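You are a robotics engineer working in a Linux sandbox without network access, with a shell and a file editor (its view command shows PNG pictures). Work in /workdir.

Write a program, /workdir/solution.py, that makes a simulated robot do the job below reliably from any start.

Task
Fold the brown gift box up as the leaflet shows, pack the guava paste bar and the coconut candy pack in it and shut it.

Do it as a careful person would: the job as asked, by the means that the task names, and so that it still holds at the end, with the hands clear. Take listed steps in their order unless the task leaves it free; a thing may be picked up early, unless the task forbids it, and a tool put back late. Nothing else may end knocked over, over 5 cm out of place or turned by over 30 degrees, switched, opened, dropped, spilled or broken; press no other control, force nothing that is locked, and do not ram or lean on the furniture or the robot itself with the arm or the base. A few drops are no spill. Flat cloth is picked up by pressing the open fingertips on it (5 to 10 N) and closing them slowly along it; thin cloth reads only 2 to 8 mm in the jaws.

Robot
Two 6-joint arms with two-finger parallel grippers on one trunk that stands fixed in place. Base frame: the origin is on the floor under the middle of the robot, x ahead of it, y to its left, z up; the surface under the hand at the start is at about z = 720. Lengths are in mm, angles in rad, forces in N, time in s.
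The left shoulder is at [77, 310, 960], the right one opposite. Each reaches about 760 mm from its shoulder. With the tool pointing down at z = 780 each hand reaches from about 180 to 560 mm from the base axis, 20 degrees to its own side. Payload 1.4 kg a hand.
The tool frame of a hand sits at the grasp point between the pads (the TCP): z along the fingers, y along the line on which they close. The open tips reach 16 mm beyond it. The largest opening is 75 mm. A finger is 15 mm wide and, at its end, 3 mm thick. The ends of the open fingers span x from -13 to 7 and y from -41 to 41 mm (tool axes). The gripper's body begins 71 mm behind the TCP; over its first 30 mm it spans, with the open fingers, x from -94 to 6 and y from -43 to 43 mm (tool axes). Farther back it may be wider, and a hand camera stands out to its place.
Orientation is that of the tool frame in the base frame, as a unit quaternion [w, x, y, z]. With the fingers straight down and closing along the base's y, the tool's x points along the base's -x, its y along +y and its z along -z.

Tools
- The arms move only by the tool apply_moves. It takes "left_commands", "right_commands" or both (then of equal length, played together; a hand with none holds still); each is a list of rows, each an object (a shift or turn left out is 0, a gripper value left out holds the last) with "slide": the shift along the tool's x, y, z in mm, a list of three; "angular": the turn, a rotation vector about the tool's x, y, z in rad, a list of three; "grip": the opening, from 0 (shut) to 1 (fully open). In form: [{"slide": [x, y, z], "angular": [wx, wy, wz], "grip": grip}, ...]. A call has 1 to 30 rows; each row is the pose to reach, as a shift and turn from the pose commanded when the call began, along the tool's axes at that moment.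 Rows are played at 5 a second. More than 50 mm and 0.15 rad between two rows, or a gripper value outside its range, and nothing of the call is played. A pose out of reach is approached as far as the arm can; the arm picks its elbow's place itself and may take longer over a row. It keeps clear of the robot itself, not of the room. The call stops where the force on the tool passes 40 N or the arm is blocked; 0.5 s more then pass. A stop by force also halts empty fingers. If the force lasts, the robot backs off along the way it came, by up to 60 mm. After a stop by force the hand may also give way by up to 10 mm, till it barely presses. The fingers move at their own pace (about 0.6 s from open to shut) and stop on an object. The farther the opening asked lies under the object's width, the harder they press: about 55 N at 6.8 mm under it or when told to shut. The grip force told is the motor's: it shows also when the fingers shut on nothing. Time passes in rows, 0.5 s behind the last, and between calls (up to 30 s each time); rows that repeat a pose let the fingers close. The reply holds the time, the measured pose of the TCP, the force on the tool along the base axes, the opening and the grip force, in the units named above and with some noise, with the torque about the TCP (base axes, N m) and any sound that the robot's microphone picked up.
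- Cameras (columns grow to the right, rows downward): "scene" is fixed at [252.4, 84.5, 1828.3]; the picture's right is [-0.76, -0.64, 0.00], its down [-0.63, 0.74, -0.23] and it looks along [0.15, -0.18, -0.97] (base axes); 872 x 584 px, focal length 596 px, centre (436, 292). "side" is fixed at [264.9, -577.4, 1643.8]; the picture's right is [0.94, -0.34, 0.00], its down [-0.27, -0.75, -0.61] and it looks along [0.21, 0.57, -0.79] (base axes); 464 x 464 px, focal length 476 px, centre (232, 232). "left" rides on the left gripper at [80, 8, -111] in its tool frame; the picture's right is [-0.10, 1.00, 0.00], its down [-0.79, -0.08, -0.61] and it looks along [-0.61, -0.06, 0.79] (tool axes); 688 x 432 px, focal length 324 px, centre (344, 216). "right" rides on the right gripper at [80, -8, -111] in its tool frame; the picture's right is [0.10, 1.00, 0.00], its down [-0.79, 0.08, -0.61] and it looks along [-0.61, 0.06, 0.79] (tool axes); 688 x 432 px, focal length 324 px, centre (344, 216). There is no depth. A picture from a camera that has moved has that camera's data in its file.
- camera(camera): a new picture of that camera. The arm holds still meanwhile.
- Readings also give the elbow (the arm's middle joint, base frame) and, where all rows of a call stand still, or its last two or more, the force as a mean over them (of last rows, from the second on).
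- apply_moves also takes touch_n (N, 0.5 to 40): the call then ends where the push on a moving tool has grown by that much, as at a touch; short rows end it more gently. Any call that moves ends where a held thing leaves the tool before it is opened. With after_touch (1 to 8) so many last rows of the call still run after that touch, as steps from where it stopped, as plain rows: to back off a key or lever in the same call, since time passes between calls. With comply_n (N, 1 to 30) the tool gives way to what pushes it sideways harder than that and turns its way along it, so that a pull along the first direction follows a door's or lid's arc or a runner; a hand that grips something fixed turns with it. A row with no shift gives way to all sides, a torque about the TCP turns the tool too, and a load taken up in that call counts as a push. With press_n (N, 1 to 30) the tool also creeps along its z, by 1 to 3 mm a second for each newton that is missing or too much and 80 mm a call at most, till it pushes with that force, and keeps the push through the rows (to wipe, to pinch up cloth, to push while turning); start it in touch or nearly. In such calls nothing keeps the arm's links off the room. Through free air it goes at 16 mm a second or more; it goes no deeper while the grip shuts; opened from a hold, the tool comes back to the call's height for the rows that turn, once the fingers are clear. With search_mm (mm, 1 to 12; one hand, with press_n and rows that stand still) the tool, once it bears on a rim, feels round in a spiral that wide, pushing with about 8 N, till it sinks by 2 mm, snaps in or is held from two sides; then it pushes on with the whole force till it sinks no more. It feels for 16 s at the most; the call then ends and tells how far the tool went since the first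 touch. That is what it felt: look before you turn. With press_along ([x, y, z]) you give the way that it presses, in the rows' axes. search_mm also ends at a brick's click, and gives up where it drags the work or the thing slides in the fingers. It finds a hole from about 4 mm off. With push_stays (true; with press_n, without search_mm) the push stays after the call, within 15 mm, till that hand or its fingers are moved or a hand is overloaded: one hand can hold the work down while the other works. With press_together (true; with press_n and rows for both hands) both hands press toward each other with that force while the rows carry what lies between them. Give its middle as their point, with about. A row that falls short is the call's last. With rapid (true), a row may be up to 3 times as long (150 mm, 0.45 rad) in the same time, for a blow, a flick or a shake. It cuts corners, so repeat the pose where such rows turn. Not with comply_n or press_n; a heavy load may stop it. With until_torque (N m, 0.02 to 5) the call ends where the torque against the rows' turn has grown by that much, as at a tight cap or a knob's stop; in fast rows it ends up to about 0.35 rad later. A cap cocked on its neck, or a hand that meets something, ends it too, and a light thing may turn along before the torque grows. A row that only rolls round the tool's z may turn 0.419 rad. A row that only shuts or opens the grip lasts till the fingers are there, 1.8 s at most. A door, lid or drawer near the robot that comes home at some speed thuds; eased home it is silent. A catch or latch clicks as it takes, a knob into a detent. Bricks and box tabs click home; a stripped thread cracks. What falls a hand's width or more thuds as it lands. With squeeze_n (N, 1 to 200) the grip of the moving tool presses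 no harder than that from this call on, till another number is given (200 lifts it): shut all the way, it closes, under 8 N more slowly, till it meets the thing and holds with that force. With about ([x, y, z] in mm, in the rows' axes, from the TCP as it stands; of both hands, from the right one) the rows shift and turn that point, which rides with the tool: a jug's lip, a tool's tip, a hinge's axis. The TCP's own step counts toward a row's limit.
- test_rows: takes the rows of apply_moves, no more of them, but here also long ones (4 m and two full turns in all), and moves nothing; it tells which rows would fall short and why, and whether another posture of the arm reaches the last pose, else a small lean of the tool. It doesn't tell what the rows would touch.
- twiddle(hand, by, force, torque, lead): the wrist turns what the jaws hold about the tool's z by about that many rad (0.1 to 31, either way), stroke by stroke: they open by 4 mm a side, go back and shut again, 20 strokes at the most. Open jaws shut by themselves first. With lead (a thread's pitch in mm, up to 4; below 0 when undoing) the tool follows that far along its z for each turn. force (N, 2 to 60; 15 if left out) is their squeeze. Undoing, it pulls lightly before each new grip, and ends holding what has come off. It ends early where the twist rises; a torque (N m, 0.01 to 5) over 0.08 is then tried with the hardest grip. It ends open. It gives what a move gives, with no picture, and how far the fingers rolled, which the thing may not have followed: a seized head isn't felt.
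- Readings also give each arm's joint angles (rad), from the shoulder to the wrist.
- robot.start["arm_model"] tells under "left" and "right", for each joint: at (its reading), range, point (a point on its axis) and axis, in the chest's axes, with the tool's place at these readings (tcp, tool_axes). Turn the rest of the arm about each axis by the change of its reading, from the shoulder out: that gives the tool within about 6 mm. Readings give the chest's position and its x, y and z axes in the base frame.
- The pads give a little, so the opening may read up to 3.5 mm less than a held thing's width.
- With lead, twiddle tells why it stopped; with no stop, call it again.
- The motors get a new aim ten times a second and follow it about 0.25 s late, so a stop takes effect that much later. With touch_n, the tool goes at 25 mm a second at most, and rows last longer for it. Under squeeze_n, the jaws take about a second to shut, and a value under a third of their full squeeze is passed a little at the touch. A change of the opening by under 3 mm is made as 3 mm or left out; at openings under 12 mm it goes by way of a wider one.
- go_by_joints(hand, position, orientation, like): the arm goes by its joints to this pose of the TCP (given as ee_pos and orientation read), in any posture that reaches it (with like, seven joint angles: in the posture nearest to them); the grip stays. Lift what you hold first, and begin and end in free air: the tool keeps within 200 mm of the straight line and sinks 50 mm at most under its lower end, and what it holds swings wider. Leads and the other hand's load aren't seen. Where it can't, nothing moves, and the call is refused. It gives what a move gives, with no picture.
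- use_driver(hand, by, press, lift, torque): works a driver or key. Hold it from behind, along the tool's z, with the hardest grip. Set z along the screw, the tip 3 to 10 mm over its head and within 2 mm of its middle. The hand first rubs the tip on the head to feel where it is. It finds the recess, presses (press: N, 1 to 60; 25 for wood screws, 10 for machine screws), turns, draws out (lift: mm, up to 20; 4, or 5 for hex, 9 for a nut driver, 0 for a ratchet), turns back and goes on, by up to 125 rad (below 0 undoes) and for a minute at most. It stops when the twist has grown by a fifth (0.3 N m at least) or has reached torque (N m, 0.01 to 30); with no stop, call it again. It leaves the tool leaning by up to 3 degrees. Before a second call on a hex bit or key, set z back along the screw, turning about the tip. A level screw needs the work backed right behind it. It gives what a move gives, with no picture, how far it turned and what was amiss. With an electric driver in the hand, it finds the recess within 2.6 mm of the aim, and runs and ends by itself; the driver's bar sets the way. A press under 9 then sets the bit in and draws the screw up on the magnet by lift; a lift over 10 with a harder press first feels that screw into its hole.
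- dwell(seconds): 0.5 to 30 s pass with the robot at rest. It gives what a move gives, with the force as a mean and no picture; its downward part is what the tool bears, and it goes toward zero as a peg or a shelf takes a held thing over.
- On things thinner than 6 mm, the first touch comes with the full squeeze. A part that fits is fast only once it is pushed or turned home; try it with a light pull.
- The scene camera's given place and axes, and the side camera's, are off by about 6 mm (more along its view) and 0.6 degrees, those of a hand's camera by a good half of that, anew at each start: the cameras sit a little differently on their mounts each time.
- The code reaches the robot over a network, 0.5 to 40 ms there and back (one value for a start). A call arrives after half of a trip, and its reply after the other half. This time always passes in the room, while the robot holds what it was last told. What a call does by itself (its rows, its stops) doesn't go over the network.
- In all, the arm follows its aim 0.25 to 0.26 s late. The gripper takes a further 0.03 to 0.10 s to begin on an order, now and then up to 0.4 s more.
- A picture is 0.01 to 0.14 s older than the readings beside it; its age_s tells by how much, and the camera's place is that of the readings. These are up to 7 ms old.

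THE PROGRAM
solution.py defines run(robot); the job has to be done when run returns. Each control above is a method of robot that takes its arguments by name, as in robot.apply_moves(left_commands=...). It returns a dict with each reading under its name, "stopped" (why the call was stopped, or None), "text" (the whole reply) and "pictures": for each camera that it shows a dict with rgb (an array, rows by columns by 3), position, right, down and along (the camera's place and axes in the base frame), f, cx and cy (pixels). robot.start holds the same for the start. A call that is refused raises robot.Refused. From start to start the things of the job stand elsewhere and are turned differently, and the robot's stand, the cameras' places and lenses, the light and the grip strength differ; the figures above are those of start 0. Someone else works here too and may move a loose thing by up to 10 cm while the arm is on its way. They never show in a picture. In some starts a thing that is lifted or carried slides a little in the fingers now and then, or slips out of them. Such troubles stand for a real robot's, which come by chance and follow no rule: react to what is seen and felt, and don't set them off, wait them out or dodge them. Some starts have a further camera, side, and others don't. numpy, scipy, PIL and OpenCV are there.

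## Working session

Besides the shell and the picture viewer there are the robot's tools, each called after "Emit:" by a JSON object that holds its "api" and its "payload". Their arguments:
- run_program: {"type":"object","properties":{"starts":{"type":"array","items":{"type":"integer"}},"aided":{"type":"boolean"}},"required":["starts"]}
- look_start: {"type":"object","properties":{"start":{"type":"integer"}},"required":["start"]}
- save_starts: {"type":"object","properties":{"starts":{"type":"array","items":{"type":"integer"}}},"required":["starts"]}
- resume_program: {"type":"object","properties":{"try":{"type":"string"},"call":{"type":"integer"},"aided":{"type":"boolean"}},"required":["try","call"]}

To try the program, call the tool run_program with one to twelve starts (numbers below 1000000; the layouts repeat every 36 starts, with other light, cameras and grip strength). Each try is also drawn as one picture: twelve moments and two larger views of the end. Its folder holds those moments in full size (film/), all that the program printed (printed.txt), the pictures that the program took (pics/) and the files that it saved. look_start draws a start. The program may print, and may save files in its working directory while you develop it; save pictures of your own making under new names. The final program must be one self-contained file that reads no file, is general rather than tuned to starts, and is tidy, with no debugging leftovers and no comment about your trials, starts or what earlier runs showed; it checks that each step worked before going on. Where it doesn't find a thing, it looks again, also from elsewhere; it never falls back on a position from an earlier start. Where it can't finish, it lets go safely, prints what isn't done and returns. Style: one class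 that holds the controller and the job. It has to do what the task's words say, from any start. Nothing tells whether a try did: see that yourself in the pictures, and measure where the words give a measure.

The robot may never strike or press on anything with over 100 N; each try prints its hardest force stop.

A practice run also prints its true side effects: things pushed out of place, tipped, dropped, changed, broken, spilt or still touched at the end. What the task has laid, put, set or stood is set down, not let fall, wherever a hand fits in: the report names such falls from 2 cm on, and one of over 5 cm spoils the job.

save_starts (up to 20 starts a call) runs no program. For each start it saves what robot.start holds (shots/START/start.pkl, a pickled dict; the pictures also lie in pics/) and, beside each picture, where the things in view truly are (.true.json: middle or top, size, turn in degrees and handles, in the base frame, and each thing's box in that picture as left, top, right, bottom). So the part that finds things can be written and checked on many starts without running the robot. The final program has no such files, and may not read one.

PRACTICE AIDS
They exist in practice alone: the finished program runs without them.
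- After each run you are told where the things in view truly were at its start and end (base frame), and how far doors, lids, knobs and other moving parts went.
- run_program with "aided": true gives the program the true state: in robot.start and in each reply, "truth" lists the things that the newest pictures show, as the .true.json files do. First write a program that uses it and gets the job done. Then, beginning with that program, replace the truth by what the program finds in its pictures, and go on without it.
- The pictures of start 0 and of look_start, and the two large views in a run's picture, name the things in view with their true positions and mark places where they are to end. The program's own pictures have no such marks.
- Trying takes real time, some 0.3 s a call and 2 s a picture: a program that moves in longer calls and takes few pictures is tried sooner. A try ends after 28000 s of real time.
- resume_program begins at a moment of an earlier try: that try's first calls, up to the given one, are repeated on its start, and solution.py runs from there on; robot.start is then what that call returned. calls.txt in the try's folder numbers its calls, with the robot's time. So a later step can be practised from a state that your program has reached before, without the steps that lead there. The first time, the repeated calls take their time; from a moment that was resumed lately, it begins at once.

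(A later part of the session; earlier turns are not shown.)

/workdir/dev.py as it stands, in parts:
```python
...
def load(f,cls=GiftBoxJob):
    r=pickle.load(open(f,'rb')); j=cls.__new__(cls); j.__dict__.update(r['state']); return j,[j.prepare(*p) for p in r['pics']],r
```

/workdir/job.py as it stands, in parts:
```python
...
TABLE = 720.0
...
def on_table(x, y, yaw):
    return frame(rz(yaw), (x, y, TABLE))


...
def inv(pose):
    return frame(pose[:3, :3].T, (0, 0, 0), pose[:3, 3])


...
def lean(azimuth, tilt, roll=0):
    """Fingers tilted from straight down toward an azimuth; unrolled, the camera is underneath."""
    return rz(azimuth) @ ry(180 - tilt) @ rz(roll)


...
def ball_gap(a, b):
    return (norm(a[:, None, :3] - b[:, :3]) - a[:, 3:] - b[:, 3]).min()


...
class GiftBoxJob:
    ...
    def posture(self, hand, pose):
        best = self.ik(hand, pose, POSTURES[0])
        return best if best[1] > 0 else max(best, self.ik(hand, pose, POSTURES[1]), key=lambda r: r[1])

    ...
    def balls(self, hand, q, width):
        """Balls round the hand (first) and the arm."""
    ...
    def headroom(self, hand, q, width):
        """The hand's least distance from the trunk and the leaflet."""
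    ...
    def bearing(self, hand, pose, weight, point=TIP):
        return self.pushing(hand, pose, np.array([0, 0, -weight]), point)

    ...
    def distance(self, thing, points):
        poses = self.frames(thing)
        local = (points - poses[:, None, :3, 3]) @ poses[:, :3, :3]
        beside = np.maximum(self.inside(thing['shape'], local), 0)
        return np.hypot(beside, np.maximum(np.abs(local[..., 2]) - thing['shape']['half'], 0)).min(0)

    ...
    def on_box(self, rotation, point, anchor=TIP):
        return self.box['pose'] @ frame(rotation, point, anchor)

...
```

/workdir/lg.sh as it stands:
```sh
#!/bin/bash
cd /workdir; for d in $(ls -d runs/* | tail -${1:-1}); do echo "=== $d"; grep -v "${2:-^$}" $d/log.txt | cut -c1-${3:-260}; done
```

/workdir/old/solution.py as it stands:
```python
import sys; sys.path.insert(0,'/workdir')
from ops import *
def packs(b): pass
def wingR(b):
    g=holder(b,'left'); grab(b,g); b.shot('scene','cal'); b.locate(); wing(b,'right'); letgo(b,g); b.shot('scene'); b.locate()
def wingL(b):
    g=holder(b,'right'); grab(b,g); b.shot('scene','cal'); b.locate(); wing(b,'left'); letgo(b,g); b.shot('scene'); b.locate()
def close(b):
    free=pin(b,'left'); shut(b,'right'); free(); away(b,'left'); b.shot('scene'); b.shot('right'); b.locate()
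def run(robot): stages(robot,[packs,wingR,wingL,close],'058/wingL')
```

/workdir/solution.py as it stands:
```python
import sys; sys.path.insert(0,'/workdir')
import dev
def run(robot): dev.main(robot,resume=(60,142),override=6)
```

Emit:
{"api": "resume_program", "payload": {"try": "060_start15", "call": 142, "aided": true}}

```text
start 15: the program ran to its end; ended at 587 s after 211 calls; force stops 1, the hardest at 42 N; side effects: none; picture: runs/061_start15/film.png
truly, at the start (base frame, mm): brown gift box middle [361.0, -76.0, 721.0], turned -96.0 degrees; guava paste bar middle [310.0, 324.0, 730.0], turned -55.0 degrees; brown gift box inside top [365.0, -77.0, 723.0], turned -96.0 degrees; coconut candy pack middle [317.0, -425.0, 729.0], turned -29.0 degrees; brown gift box left wall top middle [378.0, 78.0, 721.0], turned to -0.0 degrees (shut 90.0, open 0.0); brown gift box left front ear middle [292.0, 40.0, 721.0], turned to -0.0 degrees (shut 90.0, open 0.0); brown gift box left inner wall middle [382.0, 111.0, 721.0], turned to -0.0 degrees (shut 90.0, open 0.0); brown gift box left outer wall middle [374.0, 43.0, 721.0], turned to -0.0 degrees (shut 90.0, open 0.0); brown gift box right outer wall middle [347.0, -195.0, 721.0], turned to -0.0 degrees (shut 90.0, open 0.0); brown gift box right wall top middle [343.0, -230.0, 721.0], turned to -0.0 degrees (shut 90.0, open 0.0); brown gift box right inner wall middle [340.0, -264.0, 721.0], turned to -0.0 degrees (shut 90.0, open 0.0); brown gift box left back ear middle [454.0, 22.0, 721.0], turned to 0.0 degrees (shut 90.0, open 0.0); brown gift box right front ear middle [268.0, -174.0, 721.0], turned to -0.0 degrees (shut 90.0, open 0.0); brown gift box right back ear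 middle [430.0, -192.0, 721.0], turned to 0.0 degrees (shut 90.0, open 0.0); brown gift box front wall middle [279.0, -67.0, 721.0], turned to 0.0 degrees (shut 90.0, open 0.0); brown gift box back wall middle [443.0, -85.0, 721.0], turned to -0.0 degrees (shut 90.0, open 0.0)
truly, at the end (base frame, mm): brown gift box middle [447.0, 5.0, 721.0], turned -91.0 degrees; guava paste bar middle [361.0, 415.0, 730.0], turned -3.0 degrees; brown gift box inside top [451.0, 5.0, 723.0], turned -91.0 degrees; coconut candy pack middle [317.0, -425.0, 729.0], turned -29.0 degrees; brown gift box left inner wall middle [450.0, 194.0, 722.0], turned to 0.0 degrees (shut 90.0, open 0.0); brown gift box right lid wing middle [512.0, -96.0, 833.0], turned to 0.0 degrees (shut 90.0, open 0.0); brown gift box left wall top middle [449.0, 160.0, 722.0], turned to -0.0 degrees (shut 90.0, open 0.0); brown gift box right wall top middle [445.0, -80.0, 785.0], turned to 79.3 degrees (shut 90.0, open 0.0); brown gift box left front ear middle [392.0, 114.0, 751.0], turned to 0.0 degrees (shut 90.0, open 0.0); brown gift box left lid wing middle [516.0, 104.0, 833.0], turned to -1.2 degrees (shut 90.0, open 0.0); brown gift box right front ear middle [411.0, -79.0, 755.0], turned to 89.6 degrees (shut 90.0, open 0.0); brown gift box right outer wall middle [445.0, -83.0, 753.0], turned to 89.6 degrees (shut 90.0, open 0.0); brown gift box right inner wall middle [445.0, -76.0, 755.0], turned to 99.9 degrees (shut 90.0, open 0.0); brown gift box left outer wall middle [449.0, 125.0, 722.0], turned to 0.4 degrees (shut 90.0, open 0.0); brown gift box right back ear middle [478.0, -80.0, 754.0], turned to 89.4 degrees (shut 90.0, open 0.0); brown gift box left back ear middle [507.0, 111.0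, 751.0], turned to -9.0 degrees (shut 90.0, open 0.0)
truly, parts that move: brown gift box left wall top turns from 90 (shut) to 0 (open) degrees: -0 at the start, -0 to -0 on the way, -0 at the end; brown gift box left front ear turns from 90 (shut) to 0 (open) degrees: -0 at the start, -0 to -0 on the way, 0 at the end; brown gift box left inner wall turns from 90 (shut) to 0 (open) degrees: -0 at the start, -0 to -0 on the way, 0 at the end; brown gift box left outer wall turns from 90 (shut) to 0 (open) degrees: -0 at the start, -0 to 0.7 on the way, 0.4 at the end; brown gift box right outer wall turns from 90 (shut) to 0 (open) degrees: -0 at the start, -0 to 90.4 on the way, 89.6 at the end; brown gift box right wall top turns from 90 (shut) to 0 (open) degrees: -0 at the start, -0 to 97 on the way, 79.3 at the end; brown gift box right inner wall turns from 90 (shut) to 0 (open) degrees: -0 at the start, -0 to 110.6 on the way, 99.9 at the end; brown gift box left back ear turns from 90 (shut) to 0 (open) degrees: 0 at the start, -23.2 to 0 on the way, -9 at the end
Trying again to lock the right side wall: a move was stopped: stopped in row 3 (right hand): the force on the tool passed its limit at 42 N (the readings are from after the stop); the commanded pose is now the measured one.
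Not done: could not lock the right side wall.
```

```bash
cd /workdir; ./lg.sh
```

```text
=== runs/061_start15
142  215 ck 142
142  215 ## fold the back panel cpu 1
147  220   obs raise_back/look_again [ 382.4    5.7 -175.6] l[-0.3  0.2 -0.1] r[ 0.6 -0.6  0.9] err[-9.4 -4.8 -0.5] front=24 tuck=20
159  255   obs raise_back [ 382.2    5.4 -175.7] l[0.3 1.3 0.3] r[0.  0.3 2.2] err[-9.6 -5.4 -0.6] Lbe=-10(+10) Rbe=-10(+10) front=24 back=84 lid=-0(+5) tuck=18(-5) OVERRIDE
159  255 ck 159
159  255 ## fold the right back ear panel cpu 2
162  258   obs hold_box/grip_wall/look_again [ 382.3    5.3 -175.7] l[0.6 0.2 0.2] err[-9.5 -5.4 -0.6] Lbe=-10 front=24 back=84 lid=-0(+4)
174  280   obs fold_ear/hold_box/release_box [ 442.9   -3.8 -122.4] l[2.  1.5 1.4] err[-8.6 -5.8 -0.4] Rbe=-10 tuck=18(-4)
177  285   obs hold_box/grip_wall/look_again [ 442.6   -3.8 -122.3] l[-0.   1.2  0.5] err[-9.4 -5.8 -0.8] Lbe=-10 front=45 back=77
187  301   obs fold_ear/hold_box [423.1   3.2 -89.3] r[ 0.4 -1.   3. ] err[-8.6 -5.8 -0.5] Lbe=-10 front=89(-3) back=76 tuck=18
190  303   obs fold_ear/look_again [423.1   3.1 -89.2] r[ 1.3 -1.7  1.6] err[-8.6 -5.9 -0.5] Lbe=-10 Rbe=-10 front=89(-3) back=76
199  322   obs fold_ear [423.1   2.9 -89.2] r[ 0.6 -1.2  2.2] err[-8.6 -6.1 -0.5] Lbe=-10 Rbe=90 front=90(-3) back=72
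199  322 ck 199
199  322 ## fold the right front ear panel cpu 5
202  326   obs fold_ear/look_again [423.3   3.2 -89.3] r[ 1.6 -0.8 -1.9] err[-8.5 -5.8 -0.6] Lbe=-10 Rbe=90 front=90(-4) back=72
211  346   obs fold_ear [422.8   2.8 -89.2] r[ 0.8 -1.4  2.4] err[-9.  -6.2 -0.4] Lbe=-10 Rfe=90 Rbe=90 front=90(-3) back=72
211  346 ck 211
211  346 ## lock the right side wall cpu 6
214  348   obs build_side/raise_side/look_again [422.9   2.7 -89.2] r[ 0.8 -2.9 -0.7] err[-8.9 -6.3 -0.4] Lbe=-10 Rfe=90 front=90 back=72
227  379   obs build_side/raise_side/look_again [418.3   6.7 -88.7] r[ 0.6 -0.5  1.1] err[-9.2 -6.  -0.4] Lbe=-9 Rfe=90 front=91(-3) back=84
241  400    !! ['stopped in row 6 (right hand): the held thing left the tool; the commanded pose is now the measured one']
251  423   obs build_side [420.1   6.6 -88.7] r[-0.8 -0.1  1.9] err[-8.4 -6.1 -0.4] Rstrip=70(+13) Rinner=109(-14) Lbe=-9 Rfe=90 front=90(-3) back=84 OVERRIDE
256  431   obs build_side/release_box [424.9   7.4 -90.9] l[0.8 0.2 3.3] err[-10.1  -4.6  -0.9] Router=52(+22) Rstrip=49(+11) Rinner=61(+44) Lbe=-9 Rfe=78(+12) Rbe=88(+3) OVERRIDE
259  436   obs build_side/seat_side/look_again [425.7   6.5 -90.6] r[-1.9 -0.1  1.3] err[-9.7 -5.5 -0.4] Router=52 Rstrip=49 Rinner=61 Rfe=78 Rbe=88(+3) front=53(+31) back=84 tuck=18(+3) OVERRIDE
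265  448 ## lock the right side wall cpu 9
268  452   obs hold_box/grip_wall/look_again [430.9   2.3 -89.1] l[0.7 1.2 0.8] err[-9.6 -5.4 -0.8] Rinner=65 Lbe=-9 Rfe=89(-9) front=52 back=83 tuck=18 OVERRIDE
275  462   obs build_side/hold_box [428.7  -0.1 -89.4] r[-0.2 -0.4  3.9] err[-8.9 -4.8 -1. ] Rinner=64 Lbe=-9 Rfe=89 Rbe=88 front=89(-3) back=80
278  464   obs build_side/raise_side/look_again [428.7  -0.8 -89.3] r[ 0.  -1.5  0.9] err[-8.6 -5.3 -0.7] Router=51 Rstrip=45 Rinner=64 Lbe=-9 front=89(-3) back=80
291  495   obs build_side/raise_side/look_again [427.2  -1.6 -89.5] r[ 0.9 -0.8  0.2] err[-8.3 -6.  -0.6] Rstrip=45 Rinner=64 Lbe=-9 Rfe=89 front=89 back=84
314  532   obs build_side [427.9  -2.  -89.6] r[-1.3  1.5  2.5] err[-7.6 -6.3 -0.7] Rstrip=76(+8) Rinner=103(-8) Lbe=-9 Rfe=90 front=89(-3) back=84 OVERRIDE
319  539   obs build_side/release_box [429.2  -0.8 -90.6] l[-0.5  1.1  2.8] err[-10.3  -5.3  -0.6] Router=90 Rstrip=76 Rinner=103 Lbe=-9 Rfe=90 Rbe=89
322  544   obs build_side/seat_side/look_again [429.7  -0.9 -90.5] r[-1.6  0.5  1.5] err[-9.7 -5.2 -1. ] Router=90 Rstrip=76 Rinner=103 Rfe=90 Rbe=89 front=81 back=83 tuck=18(+5)
328  556 ## lock the right side wall cpu 12
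331  560   obs hold_box/grip_wall/look_again [429.1  -0.8 -90.6] l[1.3 0.9 1.4] err[-10.5  -5.5  -1.1] Rstrip=79(-6) Lbe=-9 Rfe=90 front=82 back=83 tuck=18(+3)
338  568   obs build_side/hold_box [427.9  -1.8 -90.4] r[-1.1  1.   2.3] err[-7.5 -5.8 -0.6] Rstrip=79(-6) Rinner=100(+5) Lbe=-9 Rfe=90 front=90 back=83
341  571   obs build_side/squeeze_side/look_again [426.4  -2.3 -90.6] r[-2.5  0.9  1.2] err[-9.1 -6.  -0.8] Router=90 Rstrip=79(-6) Rinner=100(+6) Lbe=-9 Rfe=90 Rbe=89 front=90 lid=-0(-3) OVERRIDE
344  574    !! ['stopped in row 3 (right hand): the force on the tool passed its limit at 42 N (the readings are from after the stop); the commanded pose is now the me']
344  574    SETBACK a move was stopped: stopped in row 3 (right hand): the force on the tool passed its limit at 42 N (the readings are from after the stop); the commanded pose is now the measured one in ['build_side', 'squeeze_side', 'track', 'move', 'move_ha
347  579   obs back_off [434.5  -1.2 -88.9]  err[-8.4 -5.8 -0.7] Rstrip=79 Rinner=100(+7) Lbe=-9 Rfe=89 front=89 back=83 lid=-0(-3) OVERRIDE
352  586   obs let_go/release_box [435.8   0.2 -91.8] l[-0.3  0.6  2.7] err[-10.7  -5.3  -0.8] Router=90 Rstrip=79 Rinner=100 Lbe=-9 Rfe=90 Rbe=89
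353  586   obs let_go/back_off [435.    0.4 -92. ]  err[-11.5  -5.1  -1. ] Router=90 Rstrip=79 Rinner=100 Lbe=-9 Rfe=90 Rbe=89
353  586 END cpu 14
```

```bash
cd /workdir; cut -c1-230 runs/053*/log.txt | head -70; grep -n "def roll" -A48 ops.py
```

```text
55 #180 left pt [-80.9 -16.6  67.5] off aim [-3.6 -1.6 -1.6] push [ 5.   2.4 -3. ] w 60.8
      #180 box [421.0, -3.0, 722.0] -89.0 0 {'topL': 37.6, 'fearL': 90.0, 'innerL': 12.8, 'outerL': 90.4, 'outerR': 89.6, 'topR': 82.2, 'innerR': 97.1, 'bearL': 90.0, 'fearR': 89.4, 'bearR': 89.4, 'front': 89.3, 'back': 88.7, 'tuc
100 #183 left pt [-70.6 -14.3  54.2] off aim [-0.3 -2.6 -0.1] push [ 1.4  1.7 -2.6] w 50.8
      #183 box [421.0, -3.0, 722.0] -89.0 0 {'topL': 85.7, 'fearL': 90.0, 'innerL': 9.3, 'outerL': 90.4, 'outerR': 89.6, 'topR': 82.2, 'innerR': 97.1, 'bearL': 90.0, 'fearR': 89.4, 'bearR': 89.4, 'front': 89.3, 'back': 88.7, 'tuck
130 #185 left pt [-69.3  -9.1  48.1] off aim [3.  0.2 4.3] push [ 1.   2.7 -4.4] w 39.2
      #185 box [422.0, -3.0, 722.0] -89.0 0 {'topL': 99.0, 'fearL': 89.6, 'innerL': 15.8, 'outerL': 90.0, 'outerR': 89.6, 'topR': 82.2, 'innerR': 97.1, 'bearL': 89.6, 'fearR': 89.4, 'bearR': 89.4, 'front': 89.3, 'back': 88.7, 'tuc
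145 #186 left pt [-74.   -6.2  44.7] off aim [1.1 1.8 5.4] push [ 0.8  2.9 -5.5] w 30.2
      #186 box [422.0, -3.0, 721.0] -89.0 0 {'topL': 99.3, 'fearL': 89.7, 'innerL': 34.0, 'outerL': 90.2, 'outerR': 89.6, 'topR': 82.2, 'innerR': 97.1, 'bearL': 89.7, 'fearR': 89.4, 'bearR': 89.4, 'front': 89.3, 'back': 88.7, 'tuc
deep #188 left pt [-72.7  -0.5  16.1] off aim [2.8 1.5 2.6] push [-0.4  1.2 -2.3] w 30.2
      #188 box [422.0, -3.0, 722.0] -89.0 0 {'topL': 98.9, 'fearL': 89.5, 'innerL': 59.0, 'outerL': 90.0, 'outerR': 89.6, 'topR': 82.2, 'innerR': 97.1, 'bearL': 89.5, 'fearR': 89.4, 'bearR': 89.4, 'front': 89.3, 'back': 88.5, 'tuc
   (left the tool)
   (left the tool)
   (left the tool)
w14 #192 left pt [-80.6  -0.   17.8] off aim [ 2.9  2.  -1.7] push [-0.7 -1.5  2.5] w 14.0
      #192 box [423.0, -2.0, 722.0] -89.0 0 {'topL': 71.1, 'fearL': 89.4, 'innerL': 103.2, 'outerL': 89.5, 'outerR': 89.6, 'topR': 82.2, 'innerR': 97.1, 'bearL': 89.4, 'fearR': 89.4, 'bearR': 89.4, 'front': 89.1, 'back': 88.5, 'tu
sq #193 left pt [-83.4  -2.3  15.4] off aim [ 0.1 -0.3 -4.1] push [-0.7 -1.  -1.9] w 9.2
      #193 box [423.0, -2.0, 721.0] -89.0 0 {'topL': 70.6, 'fearL': 89.5, 'innerL': 109.4, 'outerL': 89.9, 'outerR': 89.6, 'topR': 82.2, 'innerR': 97.1, 'bearL': 89.5, 'fearR': 89.4, 'bearR': 89.4, 'front': 88.8, 'back': 88.5, 'tu
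13 #194 left pt [-84.6  -5.   13.9] off aim [-1.1 -3.  -5.6] push [-0.6 -0.6 -2. ] w 13.2
      #194 box [423.0, -2.0, 722.0] -89.0 0 {'topL': 69.3, 'fearL': 89.5, 'innerL': 109.5, 'outerL': 89.9, 'outerR': 89.6, 'topR': 82.2, 'innerR': 97.1, 'bearL': 89.5, 'fearR': 89.4, 'bearR': 89.4, 'front': 88.8, 'back': 88.5, 'tu
sq #195 left pt [-83.7  -6.   13.6] off aim [-0.2 -4.  -5.9] push [-0.7 -0.2 -2.1] w 9.0
      #195 box [422.0, -2.0, 722.0] -89.0 0 {'topL': 70.5, 'fearL': 89.5, 'innerL': 109.6, 'outerL': 90.0, 'outerR': 89.6, 'topR': 82.2, 'innerR': 97.1, 'bearL': 89.5, 'fearR': 89.4, 'bearR': 89.4, 'front': 88.9, 'back': 88.5, 'tu
13 #196 left pt [-85.2  -7.6  12.8] off aim [-1.7 -5.6 -6.7] push [-0.5  0.  -2.3] w 13.0
      #196 box [422.0, -2.0, 722.0] -89.0 0 {'topL': 76.3, 'fearL': 89.5, 'innerL': 103.7, 'outerL': 89.8, 'outerR': 89.6, 'topR': 82.2, 'innerR': 97.1, 'bearL': 89.5, 'fearR': 89.4, 'bearR': 89.4, 'front': 88.9, 'back': 88.5, 'tu
sq #197 left pt [-83.9  -7.3  13. ] off aim [-0.4 -5.3 -6.5] push [-0.8  0.  -2.1] w 8.8
      #197 box [422.0, -2.0, 722.0] -89.0 0 {'topL': 77.1, 'fearL': 89.5, 'innerL': 103.2, 'outerL': 89.8, 'outerR': 89.6, 'topR': 82.2, 'innerR': 97.1, 'bearL': 89.5, 'fearR': 89.4, 'bearR': 89.4, 'front': 89.1, 'back': 88.5, 'tu
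13 #198 left pt [-85.6 -10.2  11.5] off aim [-2.1 -8.2 -8. ] push [-0.7  0.4 -2.2] w 13.0
      #198 box [422.0, -2.0, 722.0] -89.0 0 {'topL': 78.7, 'fearL': 89.5, 'innerL': 101.6, 'outerL': 89.7, 'outerR': 89.6, 'topR': 82.2, 'innerR': 97.1, 'bearL': 89.5, 'fearR': 89.4, 'bearR': 89.4, 'front': 89.1, 'back': 88.5, 'tu
open #199 box [422.0, -2.0, 722.0] -89.0 0 {'topL': 78.7, 'fearL': 89.5, 'innerL': 100.5, 'outerL': 89.6, 'outerR': 89.6, 'topR': 82.2, 'innerR': 97.1, 'bearL': 89.4, 'fearR': 89.4, 'bearR': 89.4, 'front': 89.1, 'back': 88.5, 'tuc
out #200 box [422.0, -2.0, 722.0] -89.0 0 {'topL': 78.7, 'fearL': 89.5, 'innerL': 100.5, 'outerL': 89.6, 'outerR': 89.6, 'topR': 82.2, 'innerR': 97.1, 'bearL': 89.4, 'fearR': 89.4, 'bearR': 89.4, 'front': 89.1, 'back': 88.5, 'tuck
off #202 box [423.0, -2.0, 721.0] -89.0 0 {'topL': 78.7, 'fearL': 89.5, 'innerL': 100.5, 'outerL': 89.6, 'outerR': 89.6, 'topR': 82.2, 'innerR': 97.1, 'bearL': 89.4, 'fearR': 89.4, 'bearR': 89.4, 'front': 89.1, 'back': 88.6, 'tuck
end #206 box [423.0, -2.0, 721.0] -89.0 0 {'topL': 78.7, 'fearL': 89.5, 'innerL': 100.5, 'outerL': 89.6, 'outerR': 89.6, 'topR': 82.2, 'innerR': 97.1, 'bearL': 89.5, 'fearR': 89.4, 'bearR': 89.4, 'front': 89.1, 'back': 88.6, 'tuck
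== mark lockL call 206
173:def roll(b,h,t,g):
174-    sx=1 if t=='R' else -1; H=b.H('outer'+t,0); e=lambda a:np.array([np.cos(np.radians(a)),np.sin(np.radians(a))])
175-    def K(p,tilt,w,upper=True,beta=24,y=-15,rows=1):
176-        R=Rx(-tilt)@Ry(sx*beta)@ori((0,0,-1),(0,sx*FL,0))
177-        return H@ptT(R,(-sx*y,*p),(0,(-1 if upper else 1)*sx*FL*w/2,15)),w,rows
178-    P=lambda a,be,r=35:63*e(a)+7*e(a+be/2)+r*e(a+be)
179-    def S(be,rows=2):
180-        p=P(90,be)+1.5*e(be)+(0,np.interp(be,(60,120),(0,3))); d=np.array([np.interp(be,(10,60,120,160),(24,8,3,1.5)),np.interp(be,(10,90,180),(48,42,31))])-p
181-        return K(p,np.degrees(np.arctan2(-d[1],d[0])),np.linalg.norm(d),rows=rows,beta=np.interp(be,(60,145),(24,32)),y=np.interp(be,(60,145),(-15,-8)))
182-    for ks in((25,40,55),(70,85,100),(115,130),(145,)):
183-        b.track(h,[S(k) for k in ks],gain=.5,v=8); b.ts(h,str(ks[-1]))
184-    V=lambda z,w,rows=2:K((2.5-w,z),0,w,y=-2,beta=32,rows=rows)
185-    b.track(h,[V(24,30,4),V(12,30,4)],gain=.5,v=8); b.ts(h,'deep')
186-    b.keys(h,[V(z,w,3) for z,w in((12,26),(13,23),(15,20),(17,17),(18,14))],v=8); b.aim[h]=b.cmd[h]; b.ts(h,'w14')
187-    b.heard=''
188-    for i in range(3):
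189-        M=V(16,9)[0]
190-        b.keys(h,[(M,0,6),(b.load(h,M,(0,0,-4)),0,4)],squeeze_n=7+4*i); b.ts(h,'sq')
191-        if 'click' in b.heard: break
192-        b.keys(h,[(b.load(h,M,(0,0,-4)),13,5)]); b.ts(h,'13')
193-        if 'click' in b.heard: break
194-    b.keys(h,[(b.pose[h],30,4)],squeeze_n=200); b.angles('open'); b.keys(h,[(back_off(b.cmd[h],80),30)]); b.angles('out')
195-SQ=12
196-FL=-1
197-def seat(b,h,sx,F=12):
198-    K=lambda z,f=0:(b.load(h,b.P((sx*82,-8,z),90,32,-90*sx*FL*-1),(0,0,-f)),0)
199-    goto(b,h,K(120)[0],0); b.keys(h,[K(76)],v=20); b.track(h,[K(72),K(69)],gain=.8); b.ts(h,'over')
200-    b.heard=''
201-    for f in(4,8,F): b.track(h,[(K(64,f)[0],0,4)],gain=0); b.ts(h,'seat%d'%f)
202-    b.keys(h,[K(66),K(120)],v=15); b.angles('seated')
203-def pack(b,h,name,z,tilt=12):
204-    s=1 if h=='left' else -1; t=b.truth[name]; c=np.array(t['centre'],float)
205-    az=max((t['yaw'],t['yaw']+180),key=lambda a:margin(b,h,ptT(lean(a,tilt),c)))
206-    G=lambda dz:ptT(lean(az,tilt),(c[0],c[1],725+dz))
207-    goto(b,h,G(90),75); b.keys(h,[(G(30),75)]); b.track(h,[(G(8),75),(G(0),75,2)],gain=.7); b.ts(h,'at pack')
208-    b.keys(h,[(b.cmd[h],0,6)],squeeze_n=12); b.ts(h,'held'); b.keys(h,[(G(40),0),(G(130),0)],v=20)
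209-    P=lambda dz,o=0:b.P((-s*o,4,z+5+dz),90-s*90,tilt,0)
210-    goto(b,h,P(95-z,170),0); b.keys(h,[(P(85-z),0)]); b.track(h,[(P(75-z),0),(P(50-z),0),(P(15),0),(P(2),0),(P(0),0,2)],gain=.7); b.ts(h,'down'); b.say(b.truth[name])
211-    w=b.last[h+'_width']+9
212-    b.keys(h,[(b.cmd[h],w,4)]); M=b.cmd[h].copy(); M[2,3]+=85-z; b.keys(h,[(M,w),(P(85-z,170),w)],squeeze_n=200); b.ts(h,'out'); b.say(b.truth[name]['centre'],b.truth[name]['yaw']); away(b,h)
213-def holder(b,h):
214-    s=1 if h=='left' else -1
215-    return Grip(b,h,50*s,-s,-26*s,r=46)
216-def letgo(b,g):
217-    b.keys(g.h,[g.K(89,0,2,rows=3),g.K(89,24,rows=4),g.K(89,24,0,60)],v=15); away(b,g.h)
218-def grab(b,g):
219-    h=g.h; goto(b,h,g.K(89,24,0,60)[0],24); b.track(h,[g.K(89,24,0,25),g.K(89,24)],gain=.7); b.keys(h,[(b.cmd[h],12,2),(b.cmd[h],0,4)],squeeze_n=200); g.press()
220-def tuckfold(b,h,top=118,back=-62,beta=55):
221-    s=1 if h=='right' else -1; L0,T0=b.ang['lid'],b.ang['tuck']
```

View /workdir/runs/061_start15/film.png

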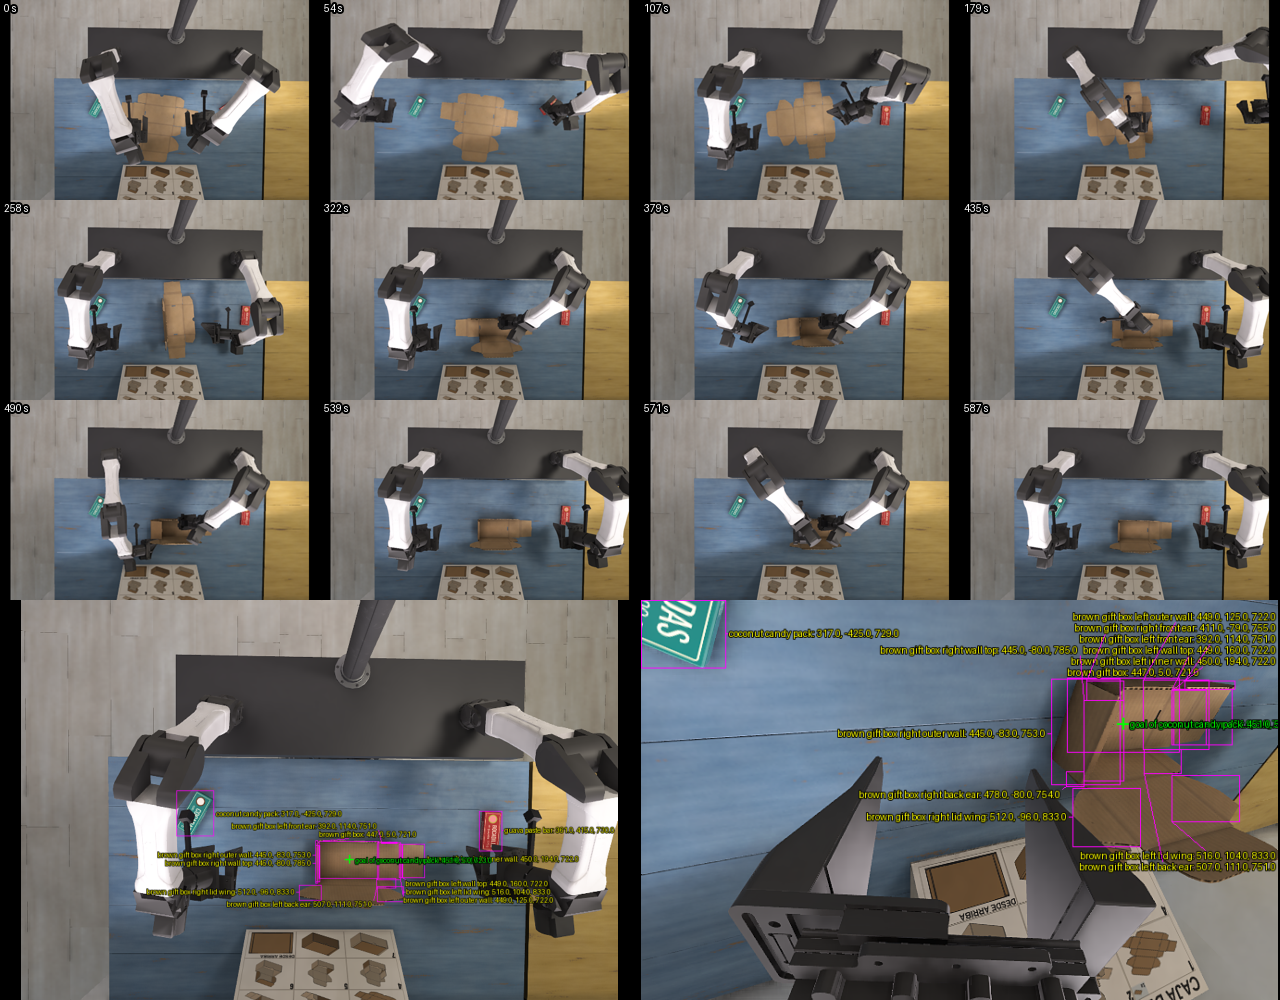

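```bash
cd /workdir; grep -l click runs/0[45]*/log.txt; for r in 054; do cut -c1-250 runs/$r*/log.txt | head -24; done; f=$(grep -l click runs/0[45]*/log.txt | head -1); echo $f; grep -B22 -A8 click $f | cut -c1-220
```

```text
runs/051_start15/log.txt
runs/054_start15/log.txt
over #210 left pt [-81.4  -7.9  69.3] off aim [0.6 0.1 0.3] push [ 0.1  0.8 -0.9] w 0.0
      #210 box [423.0, -2.0, 721.0] -89.0 0 {'topL': 78.7, 'fearL': 89.5, 'innerL': 100.5, 'outerL': 89.6, 'outerR': 89.6, 'topR': 82.2, 'innerR': 97.1, 'bearL': 89.5, 'fearR': 89.4, 'bearR': 89.4, 'front': 89.1, 'back': 88.6, 'tuck': 17.6}
   !! ['heard: click']
seat4 #211 left pt [-81.7  -9.4  66.4] off aim [ 5.7 11.7 17.1] push [-0.2  2.  -5.8] w 0.0
      #211 box [423.0, -2.0, 721.0] -89.0 0 {'topL': 81.0, 'fearL': 89.5, 'innerL': 98.3, 'outerL': 89.7, 'outerR': 89.6, 'topR': 82.2, 'innerR': 97.1, 'bearL': 89.5, 'fearR': 89.4, 'bearR': 89.4, 'front': 89.2, 'back': 89.1, 'tuck': 17.6}
seat8 #212 left pt [-81.4  -9.7  64.7] off aim [11.9 25.1 29.2] push [-0.1  1.5 -9.1] w 0.0
      #212 box [423.0, -2.0, 721.0] -89.0 0 {'topL': 86.1, 'fearL': 89.4, 'innerL': 93.2, 'outerL': 89.6, 'outerR': 89.6, 'topR': 82.2, 'innerR': 97.1, 'bearL': 89.4, 'fearR': 89.4, 'bearR': 89.4, 'front': 89.3, 'back': 89.2, 'tuck': 17.6}
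seat12 #213 left pt [-81.1 -10.4  63.6] off aim [18.6 38.8 41. ] push [ -0.3   1.  -12.6] w 0.0
      #213 box [423.0, -2.0, 721.0] -89.0 0 {'topL': 88.7, 'fearL': 89.5, 'innerL': 90.6, 'outerL': 89.7, 'outerR': 89.6, 'topR': 82.2, 'innerR': 97.1, 'bearL': 89.5, 'fearR': 89.4, 'bearR': 89.4, 'front': 89.3, 'back': 89.3, 'tuck': 17.6}
seated #214 box [423.0, -2.0, 721.0] -89.0 0 {'topL': 88.8, 'fearL': 89.4, 'innerL': 90.5, 'outerL': 89.6, 'outerR': 89.6, 'topR': 82.2, 'innerR': 97.1, 'bearL': 89.4, 'fearR': 89.4, 'bearR': 89.4, 'front': 89.3, 'back': 89.3, 'tuck': 17.6}
over #219 right pt [82.7 -8.4 68.4] off aim [ 0.7 -0.4 -0.6] push [-0.4  0.2  0.5] w 0.0
      #219 box [423.0, -2.0, 721.0] -89.0 0 {'topL': 88.8, 'fearL': 89.4, 'innerL': 90.5, 'outerL': 89.6, 'outerR': 89.6, 'topR': 82.2, 'innerR': 97.1, 'bearL': 89.4, 'fearR': 89.4, 'bearR': 89.4, 'front': 89.3, 'back': 89.3, 'tuck': 17.6}
seat4 #220 right pt [ 82.6 -10.   65. ] off aim [-4.6 11.4 15.7] push [ 0.2  1.3 -5.1] w 0.0
      #220 box [423.0, -2.0, 721.0] -89.0 0 {'topL': 88.8, 'fearL': 89.4, 'innerL': 90.5, 'outerL': 89.6, 'outerR': 89.6, 'topR': 85.3, 'innerR': 94.0, 'bearL': 89.4, 'fearR': 89.4, 'bearR': 89.4, 'front': 89.4, 'back': 89.3, 'tuck': 17.6}
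seat8 #221 right pt [ 82.1 -10.7  63.4] off aim [-11.   24.8  27.9] push [ 0.2  0.8 -8.7] w 0.0
      #221 box [423.0, -2.0, 722.0] -89.0 0 {'topL': 88.8, 'fearL': 89.4, 'innerL': 90.5, 'outerL': 89.6, 'outerR': 89.6, 'topR': 88.9, 'innerR': 90.4, 'bearL': 89.4, 'fearR': 89.4, 'bearR': 89.4, 'front': 89.4, 'back': 89.3, 'tuck': 17.6}
seat12 #222 right pt [ 81.9 -11.4  62. ] off aim [-17.4  38.8  39.3] push [  0.2   0.5 -12.2] w 0.0
      #222 box [423.0, -2.0, 722.0] -89.0 0 {'topL': 88.8, 'fearL': 89.4, 'innerL': 90.5, 'outerL': 89.6, 'outerR': 89.6, 'topR': 91.2, 'innerR': 88.2, 'bearL': 89.4, 'fearR': 89.4, 'bearR': 89.4, 'front': 89.4, 'back': 89.3, 'tuck': 17.6}
seated #223 box [423.0, -2.0, 721.0] -89.0 0 {'topL': 88.8, 'fearL': 89.4, 'innerL': 90.5, 'outerL': 89.6, 'outerR': 89.6, 'topR': 91.2, 'innerR': 88.2, 'bearL': 89.4, 'fearR': 89.4, 'bearR': 89.4, 'front': 89.4, 'back': 89.3, 'tuck': 17.6}
== mark seats call 225
at pack #229 left pt [-327.3 -109.5    5.1] off aim [ 0.3 -0.3  0.1] push [ 0.   0.4 -2.1] w 75.0
      #229 box [423.0, -2.0, 721.0] -89.0 0 {'topL': 88.8, 'fearL': 89.4, 'innerL': 90.5, 'outerL': 89.6, 'outerR': 89.6, 'topR': 91.2, 'innerR': 88.2, 'bearL': 89.4, 'fearR': 89.4, 'bearR': 89.4, 'front': 89.4, 'back': 89.3, 'tuck': 17.6}
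held #230 left pt [-327.5 -109.7    4.6] off aim [ 0.1 -0.5 -0.4] push [ 0.   0.1 -0.9] w 47.0
      #230 box [423.0, -2.0, 721.0] -89.0 0 {'topL': 88.8, 'fearL': 89.4, 'innerL': 90.5, 'outerL': 89.6, 'outerR': 89.6, 'topR': 91.2, 'innerR': 88.2, 'bearL': 89.4, 'fearR': 89.4, 'bearR': 89.4, 'front': 89.4, 'back': 89.3, 'tuck': 17.6}
runs/051_start15/log.txt
      #123 box [431.0, 4.0, 721.0] -88.0 0 {'outerR': 90.4, 'topR': 94.8, 'innerR': 15.8, 'bearL': -9.2, 'fearR': 90.0, 'bearR': 90.0, 'front': 88.8, 'back': 84.5, 'tuck': 17.5}
145 #124 right pt [ 72.5 -12.1  45.8] off aim [-2.5  2.9  6.5] push [-1.   2.  -6.1] w 31.5
      #124 box [431.0, 4.0, 721.0] -88.0 0 {'outerR': 90.3, 'topR': 95.3, 'innerR': 34.3, 'bearL': -9.2, 'fearR': 89.8, 'bearR': 89.8, 'front': 88.8, 'back': 84.8, 'tuck': 17.5}
deep #126 right pt [73.1 -5.9 18.1] off aim [-2.4  4.1  4.6] push [-0.3  1.1 -4.3] w 28.8
      #126 box [431.0, 4.0, 721.0] -88.0 0 {'outerR': 90.3, 'topR': 97.6, 'innerR': 60.5, 'bearL': -9.2, 'fearR': 89.8, 'bearR': 89.8, 'front': 88.8, 'back': 85.5, 'tuck': 17.5}
   (left the tool)
w26 #128 right pt [75.  -5.2 18.2] off aim [-2.5  4.8  4.7] push [-0.2  0.2 -1.8] w 25.5
      #128 box [432.0, 3.0, 721.0] -89.0 0 {'outerR': 89.2, 'topR': 96.4, 'innerR': 65.1, 'bearL': -9.2, 'fearR': 89.4, 'bearR': 89.3, 'front': 88.8, 'back': 85.5, 'tuck': 17.5}
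   (left the tool)
w23 #130 right pt [76.5 -4.8 18.2] off aim [-2.5  5.2  3.7] push [ 0.  -0.5 -0.7] w 23.2
      #130 box [433.0, 3.0, 721.0] -89.0 0 {'outerR': 89.0, 'topR': 88.9, 'innerR': 75.6, 'bearL': -9.2, 'fearR': 89.4, 'bearR': 89.3, 'front': 88.4, 'back': 85.4, 'tuck': 17.5}
   (left the tool)
w20 #132 right pt [79.  -5.2 18.6] off aim [-1.5  4.8  2.1] push [ 0.3 -0.6  0.1] w 19.8
      #132 box [434.0, 2.0, 722.0] -89.0 0 {'outerR': 89.0, 'topR': 78.8, 'innerR': 89.9, 'bearL': -9.2, 'fearR': 89.4, 'bearR': 89.3, 'front': 88.1, 'back': 85.3, 'tuck': 17.5}
w17 #133 right pt [80.2 -5.1 19.1] off aim [-1.8  4.9  0.6] push [ 0.2 -0.9  1. ] w 16.0
      #133 box [434.0, 2.0, 722.0] -89.0 0 {'outerR': 90.1, 'topR': 72.7, 'innerR': 99.0, 'bearL': -9.2, 'fearR': 89.6, 'bearR': 89.6, 'front': 88.1, 'back': 85.3, 'tuck': 17.5}
   (left the tool)
w14 #135 right pt [82.1 -4.7 19.3] off aim [-1.4  5.3 -1.2] push [ 0.5 -1.6  2.4] w 14.0
      #135 box [435.0, 1.0, 722.0] -89.0 0 {'outerR': 89.5, 'topR': 71.1, 'innerR': 103.3, 'bearL': -9.2, 'fearR': 89.4, 'bearR': 89.4, 'front': 87.8, 'back': 85.2, 'tuck': 17.5}
   (left the tool)
w10 #137 right pt [84.6 -6.4 20.5] off aim [-0.7  3.6 -2. ] push [ 0.3 -1.2  2.2] w 10.5
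      #137 box [436.0, 0.0, 722.0] -90.0 0 {'outerR': 89.6, 'topR': 79.3, 'innerR': 100.0, 'bearL': -9.2, 'fearR': 89.4, 'bearR': 89.4, 'front': 87.3, 'back': 85.1, 'tuck': 17.5}
   !! ['heard: click']
F3 #138 right pt [85.  -9.7 19.7] off aim [-0.3  0.3 -2.8] push [ 0.4 -0.7 -1. ] w 10.2
      #138 box [436.0, 0.0, 722.0] -90.0 0 {'outerR': 89.6, 'topR': 80.6, 'innerR': 99.0, 'bearL': -9.2, 'fearR': 89.4, 'bearR': 89.4, 'front': 87.4, 'back': 87.7, 'tuck': 17.5}
F6 #139 right pt [ 85.7 -18.7  13.8] off aim [ 0.5 -8.7 -8.7] push [ 0.8 -0.3 -2.2] w 10.2
      #139 box [436.0, 0.0, 722.0] -90.0 0 {'outerR': 89.6, 'topR': 82.2, 'innerR': 97.8, 'bearL': -9.2, 'fearR': 89.4, 'bearR': 89.4, 'front': 87.4, 'back': 88.2, 'tuck': 17.5}
F9 #140 right pt [ 85.4 -19.1  12.6] off aim [ 0.1 -9.1 -9.9] push [ 1.  -0.6 -4.4] w 10.2
      #140 box [436.0, 0.0, 722.0] -90.0 0 {'outerR': 89.6, 'topR': 82.3, 'innerR': 97.4, 'bearL': -9.2, 'fearR': 89.4, 'bearR': 89.4, 'front': 87.4, 'back': 88.2, 'tuck': 17.5}
open #141 box [436.0, 0.0, 722.0] -90.0 0 {'outerR': 89.6, 'topR': 82.2, 'innerR': 97.1, 'bearL': -9.2, 'fearR': 89.4, 'bearR': 89.4, 'front': 87.4, 'back': 88.2, 'tuck': 17.5}
out #142 box [436.0, 0.0, 722.0] -90.0 0 {'outerR': 89.6, 'topR': 82.2, 'innerR': 97.1, 'bearL': -9.2, 'fearR': 89.4, 'bearR': 89.4, 'front': 87.4, 'back': 88.3, 'tuck': 17.5}
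```

```bash
cd /workdir; for r in 060 061; do ls -l --time-style=+%T runs/$r*/rec/obs* runs/$r*/solution.py | awk '{print $6,$7}' | sed 's/runs.*\///' | sort | tr '\n' ' '; echo; done; ps aux --sort=-%cpu | head -5 | cut -c1-150; uptime
```

```text
02:45:22 solution.py 02:45:29 obs003.pkl 02:46:17 obs036.pkl 02:46:43 obs052.pkl 02:46:51 obs055.pkl 02:47:17 obs060.pkl 02:47:23 obs063.pkl 02:47:43 obs068.pkl 02:47:44 obs069.pkl 02:48:44 obs114.pkl 02:48:53 obs118.pkl 02:49:28 obs128.pkl 02:49:34 obs132.pkl 02:50:04 obs142.pkl 02:50:12 obs147.pkl 02:51:25 obs159.pkl 02:51:27 obs160.pkl 
02:53:57 solution.py 02:57:37 obs147.pkl 02:58:41 obs159.pkl 02:58:45 obs162.pkl 02:59:46 obs174.pkl 02:59:50 obs177.pkl 03:00:41 obs187.pkl 03:00:49 obs190.pkl 03:01:42 obs199.pkl 03:01:54 obs202.pkl 03:02:54 obs211.pkl 03:03:04 obs214.pkl 03:04:38 obs227.pkl 03:06:58 obs251.pkl 03:07:11 obs256.pkl 03:07:16 obs259.pkl 03:07:36 obs268.pkl 03:08:00 obs275.pkl 03:08:08 obs278.pkl 03:09:45 obs291.pkl 03:11:52 obs314.pkl 03:12:04 obs319.pkl 03:12:08 obs322.pkl 03:12:25 obs331.pkl 03:12:45 obs338.pkl 03:12:54 obs341.pkl 03:13:17 obs347.pkl 03:13:30 obs352.pkl 03:13:32 obs353.pkl 
USER       PID %CPU %MEM    VSZ   RSS TTY      STAT START   TIME COMMAND
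root         1  0.2  0.3  65220 13032 ?        S<Ll 01:28   0:14 /process_api --firecracker-init --addr 0.0.0.0:2024 --max-ws-buffer-size 32768 --bloc
root       398  0.1  0.0      0     0 ?        I    01:28   0:12 [kdamond.0]
root      2621  0.0  0.0      0     0 ?        I    03:02   0:00 [kworker/1:2-virtio_vsock]
 03:15:41 up  1:46,  0 users,  load average: 0.02, 0.02, 0.04
```

```bash
cd /workdir; cat > t3.py <<'EOF'
from dev import *
j,v,r=load('runs/061_start15/rec/obs251.pkl')
hand='right'; s=1
other=j.balls('left',j.q['left'],2)
for name,R in [('old',lean(90,32,-90*s)),('old+',lean(90,32,90*s))]+[((a,t,ro),lean(90+a*s,t,ro*s)) for a,t,ro in((0,15,-90),(0,15,90),(0,25,90),(30,25,60),(45,30,45),(90,25,0),(90,35,0),(70,35,0),(90,45,0),(90,20,90),(90,20,-90),(60,30,30),(60,30,-60))]:
    out=[]
    for h in(64,110):
        P=j.on_box(R,(82*s,-8,h)); q,m=j.posture(hand,P); b=j.balls(hand,q,0)
        lid=dict(j.box); d=(j.distance(j.box,b[:,:3])-b[:,3])[b[:,2]>TABLE+85].min()
        out.append((round(m,2),round(ball_gap(b,other)),round(d),round(j.headroom(hand,q,0))))
    print(name,out,'toolx',(inv(j.box['pose'])@P)[:3,0].round(2))
EOF
python t3.py
```

```text
old [(np.float64(0.93), -7, 12, 91), (np.float64(0.98), -4, 42, 91)] toolx [ 1. -0. -0.]
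old+ [(np.float64(-0.08), -7, 12, 113), (np.float64(-0.08), 3, 42, 113)] toolx [-1.  0. -0.]
(0, 15, -90) [(np.float64(0.97), -30, 12, 146), (np.float64(0.82), -13, 26, 146)] toolx [ 1. -0. -0.]
(0, 15, 90) [(np.float64(-0.06), 8, 12, 166), (np.float64(-0.06), -7, 31, 166)] toolx [-1.  0. -0.]
(0, 25, 90) [(np.float64(-0.07), 2, 13, 133), (np.float64(-0.07), -4, 43, 133)] toolx [-1.  0. -0.]
(30, 25, 60) [(np.float64(0.9), 61, 13, 102), (np.float64(0.96), 77, 26, 102)] toolx [-0.5 -0.8 -0.2]
(45, 30, 45) [(np.float64(0.9), 77, 7, 113), (np.float64(0.96), 87, 10, 113)] toolx [-0.1 -0.9 -0.3]
(90, 25, 0) [(np.float64(0.93), 42, 12, 194), (np.float64(0.82), 50, 0, 194)] toolx [ 0.9 -0.  -0.4]
(90, 35, 0) [(np.float64(0.89), 62, 11, 197), (np.float64(0.89), 69, 4, 197)] toolx [ 0.8 -0.  -0.6]
(70, 35, 0) [(np.float64(0.92), 53, 7, 183), (np.float64(0.98), 61, 5, 183)] toolx [ 0.8 -0.3 -0.6]
(90, 45, 0) [(np.float64(0.75), 79, 13, 201), (np.float64(0.75), 84, 14, 201)] toolx [ 0.7 -0.  -0.7]
(90, 20, 90) [(np.float64(0.84), 77, -9, 153), (np.float64(0.7), 88, -3, 153)] toolx [-0. -1. -0.]
(90, 20, -90) [(np.float64(-0.66), 75, 13, 137), (np.float64(-0.67), 86, 41, 137)] toolx [ 0.  1. -0.]
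(60, 30, 30) [(np.float64(0.99), 69, 5, 157), (np.float64(1.06), 84, 4, 157)] toolx [ 0.4 -0.8 -0.4]
(60, 30, -60) [(np.float64(0.5), 36, 13, 115), (np.float64(0.5), 47, 43, 115)] toolx [ 0.8  0.5 -0.2]
```

```bash
cd /workdir; cat > t3.py <<'EOF'
from dev import *
j,v,r=load('runs/061_start15/rec/obs251.pkl')
hand='right'; s=1
other=j.balls('left',j.q['left'],2)
for X in(425,440):
  j.box['pose']=on_table(X,0,270)
  for name,R in [((a,t,ro),lean(90+a*s,t,ro*s)) for a,t,ro in((90,70,90),(90,76,90),(70,76,90),(55,76,90),(70,80,90),(70,76,-90),(45,76,90))]:
    out=[]
    for h in(66,100):
        P=j.on_box(R,(74*s,-4,h)); q,m=j.posture(hand,P); b=j.balls(hand,q,0)
        lid=dict(j.box); d=(j.distance(j.box,b[:,:3])-b[:,3])[b[:,2]>TABLE+85].min()
        out.append((float(round(m,2)),round(ball_gap(b,other)),round(d),round(j.headroom(hand,q,0)),round((b[:,2]-b[:,3]).min()-720)))
    P=j.on_box(R,(74*s,-4,66)); print(name,out,'toolx',(inv(j.box['pose'])@P)[:3,0].round(2),j.posture(hand,j.bearing(hand,P,14))[1].round(2),j.posture(hand,P)[0].round(2).tolist())
EOF
python t3.py
```

```text
(90, 70, 90) [(0.29, 117, -4, 137, 53), (0.29, 99, -12, 155, 87)] toolx [-0. -1. -0.] 0.51 [0.15, 0.92, 1.82, 0.03, 0.38, 0.41]
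(90, 76, 90) [(0.19, 118, 2, 127, 43), (0.19, 100, -11, 146, 77)] toolx [-0. -1. -0.] 0.41 [0.13, 0.97, 1.84, -0.16, 0.28, 0.5]
(70, 76, 90) [(0.32, 117, 22, 143, 43), (0.42, 99, 16, 143, 77)] toolx [-0.3 -0.9 -0. ] 0.48 [0.14, 0.95, 2.25, -1.14, 0.54, 1.15]
(55, 76, 90) [(-0.04, 116, 30, 110, 43), (0.07, 99, 29, 110, 77)] toolx [-0.6 -0.8 -0. ] 0.2 [0.2, 0.98, 2.43, -1.51, 0.84, 1.35]
(70, 80, 90) [(0.13, 117, 32, 144, 37), (0.22, 100, 17, 144, 71)] toolx [-0.3 -0.9 -0. ] 0.29 [0.14, 1.03, 2.24, -1.34, 0.51, 1.26]
(70, 76, -90) [(-0.09, 116, 19, 100, 43), (0.03, 99, 29, 100, 77)] toolx [ 0.3  0.9 -0. ] 0.16 [0.3, 0.97, 2.55, -1.56, 0.68, -1.88]
(45, 76, 90) [(-0.21, 116, 24, 92, 43), (-0.1, 98, 29, 92, 77)] toolx [-0.7 -0.7 -0. ] 0.08 [0.27, 1.01, 2.52, -1.68, 1.07, 1.44]
(90, 70, 90) [(0.28, 121, -4, 124, 53), (0.28, 103, -12, 143, 87)] toolx [-0. -1. -0.] 0.51 [0.14, 0.96, 1.73, 0.09, 0.37, 0.39]
(90, 76, 90) [(0.18, 121, 2, 115, 43), (0.18, 104, -11, 134, 77)] toolx [-0. -1. -0.] 0.41 [0.13, 1.0, 1.76, -0.09, 0.27, 0.49]
(70, 76, 90) [(0.38, 121, 22, 148, 43), (0.45, 103, 16, 157, 77)] toolx [-0.3 -0.9 -0. ] 0.53 [0.14, 0.96, 2.19, -1.08, 0.54, 1.14]
(55, 76, 90) [(0.02, 120, 30, 123, 43), (0.13, 103, 29, 123, 77)] toolx [-0.6 -0.8 -0. ] 0.26 [0.19, 0.98, 2.37, -1.44, 0.83, 1.34]
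(70, 80, 90) [(0.19, 121, 32, 145, 37), (0.27, 103, 17, 157, 71)] toolx [-0.3 -0.9 -0. ] 0.35 [0.13, 1.04, 2.17, -1.28, 0.51, 1.25]
(70, 76, -90) [(-0.02, 119, 19, 115, 43), (0.1, 103, 29, 115, 77)] toolx [ 0.3  0.9 -0. ] 0.16 [0.28, 0.96, 2.5, -1.49, 0.67, -1.89]
(45, 76, 90) [(-0.14, 115, 24, 106, 43), (-0.04, 102, 28, 106, 77)] toolx [-0.7 -0.7 -0. ] 0.14 [0.26, 1.0, 2.47, -1.61, 1.06, 1.43]
```

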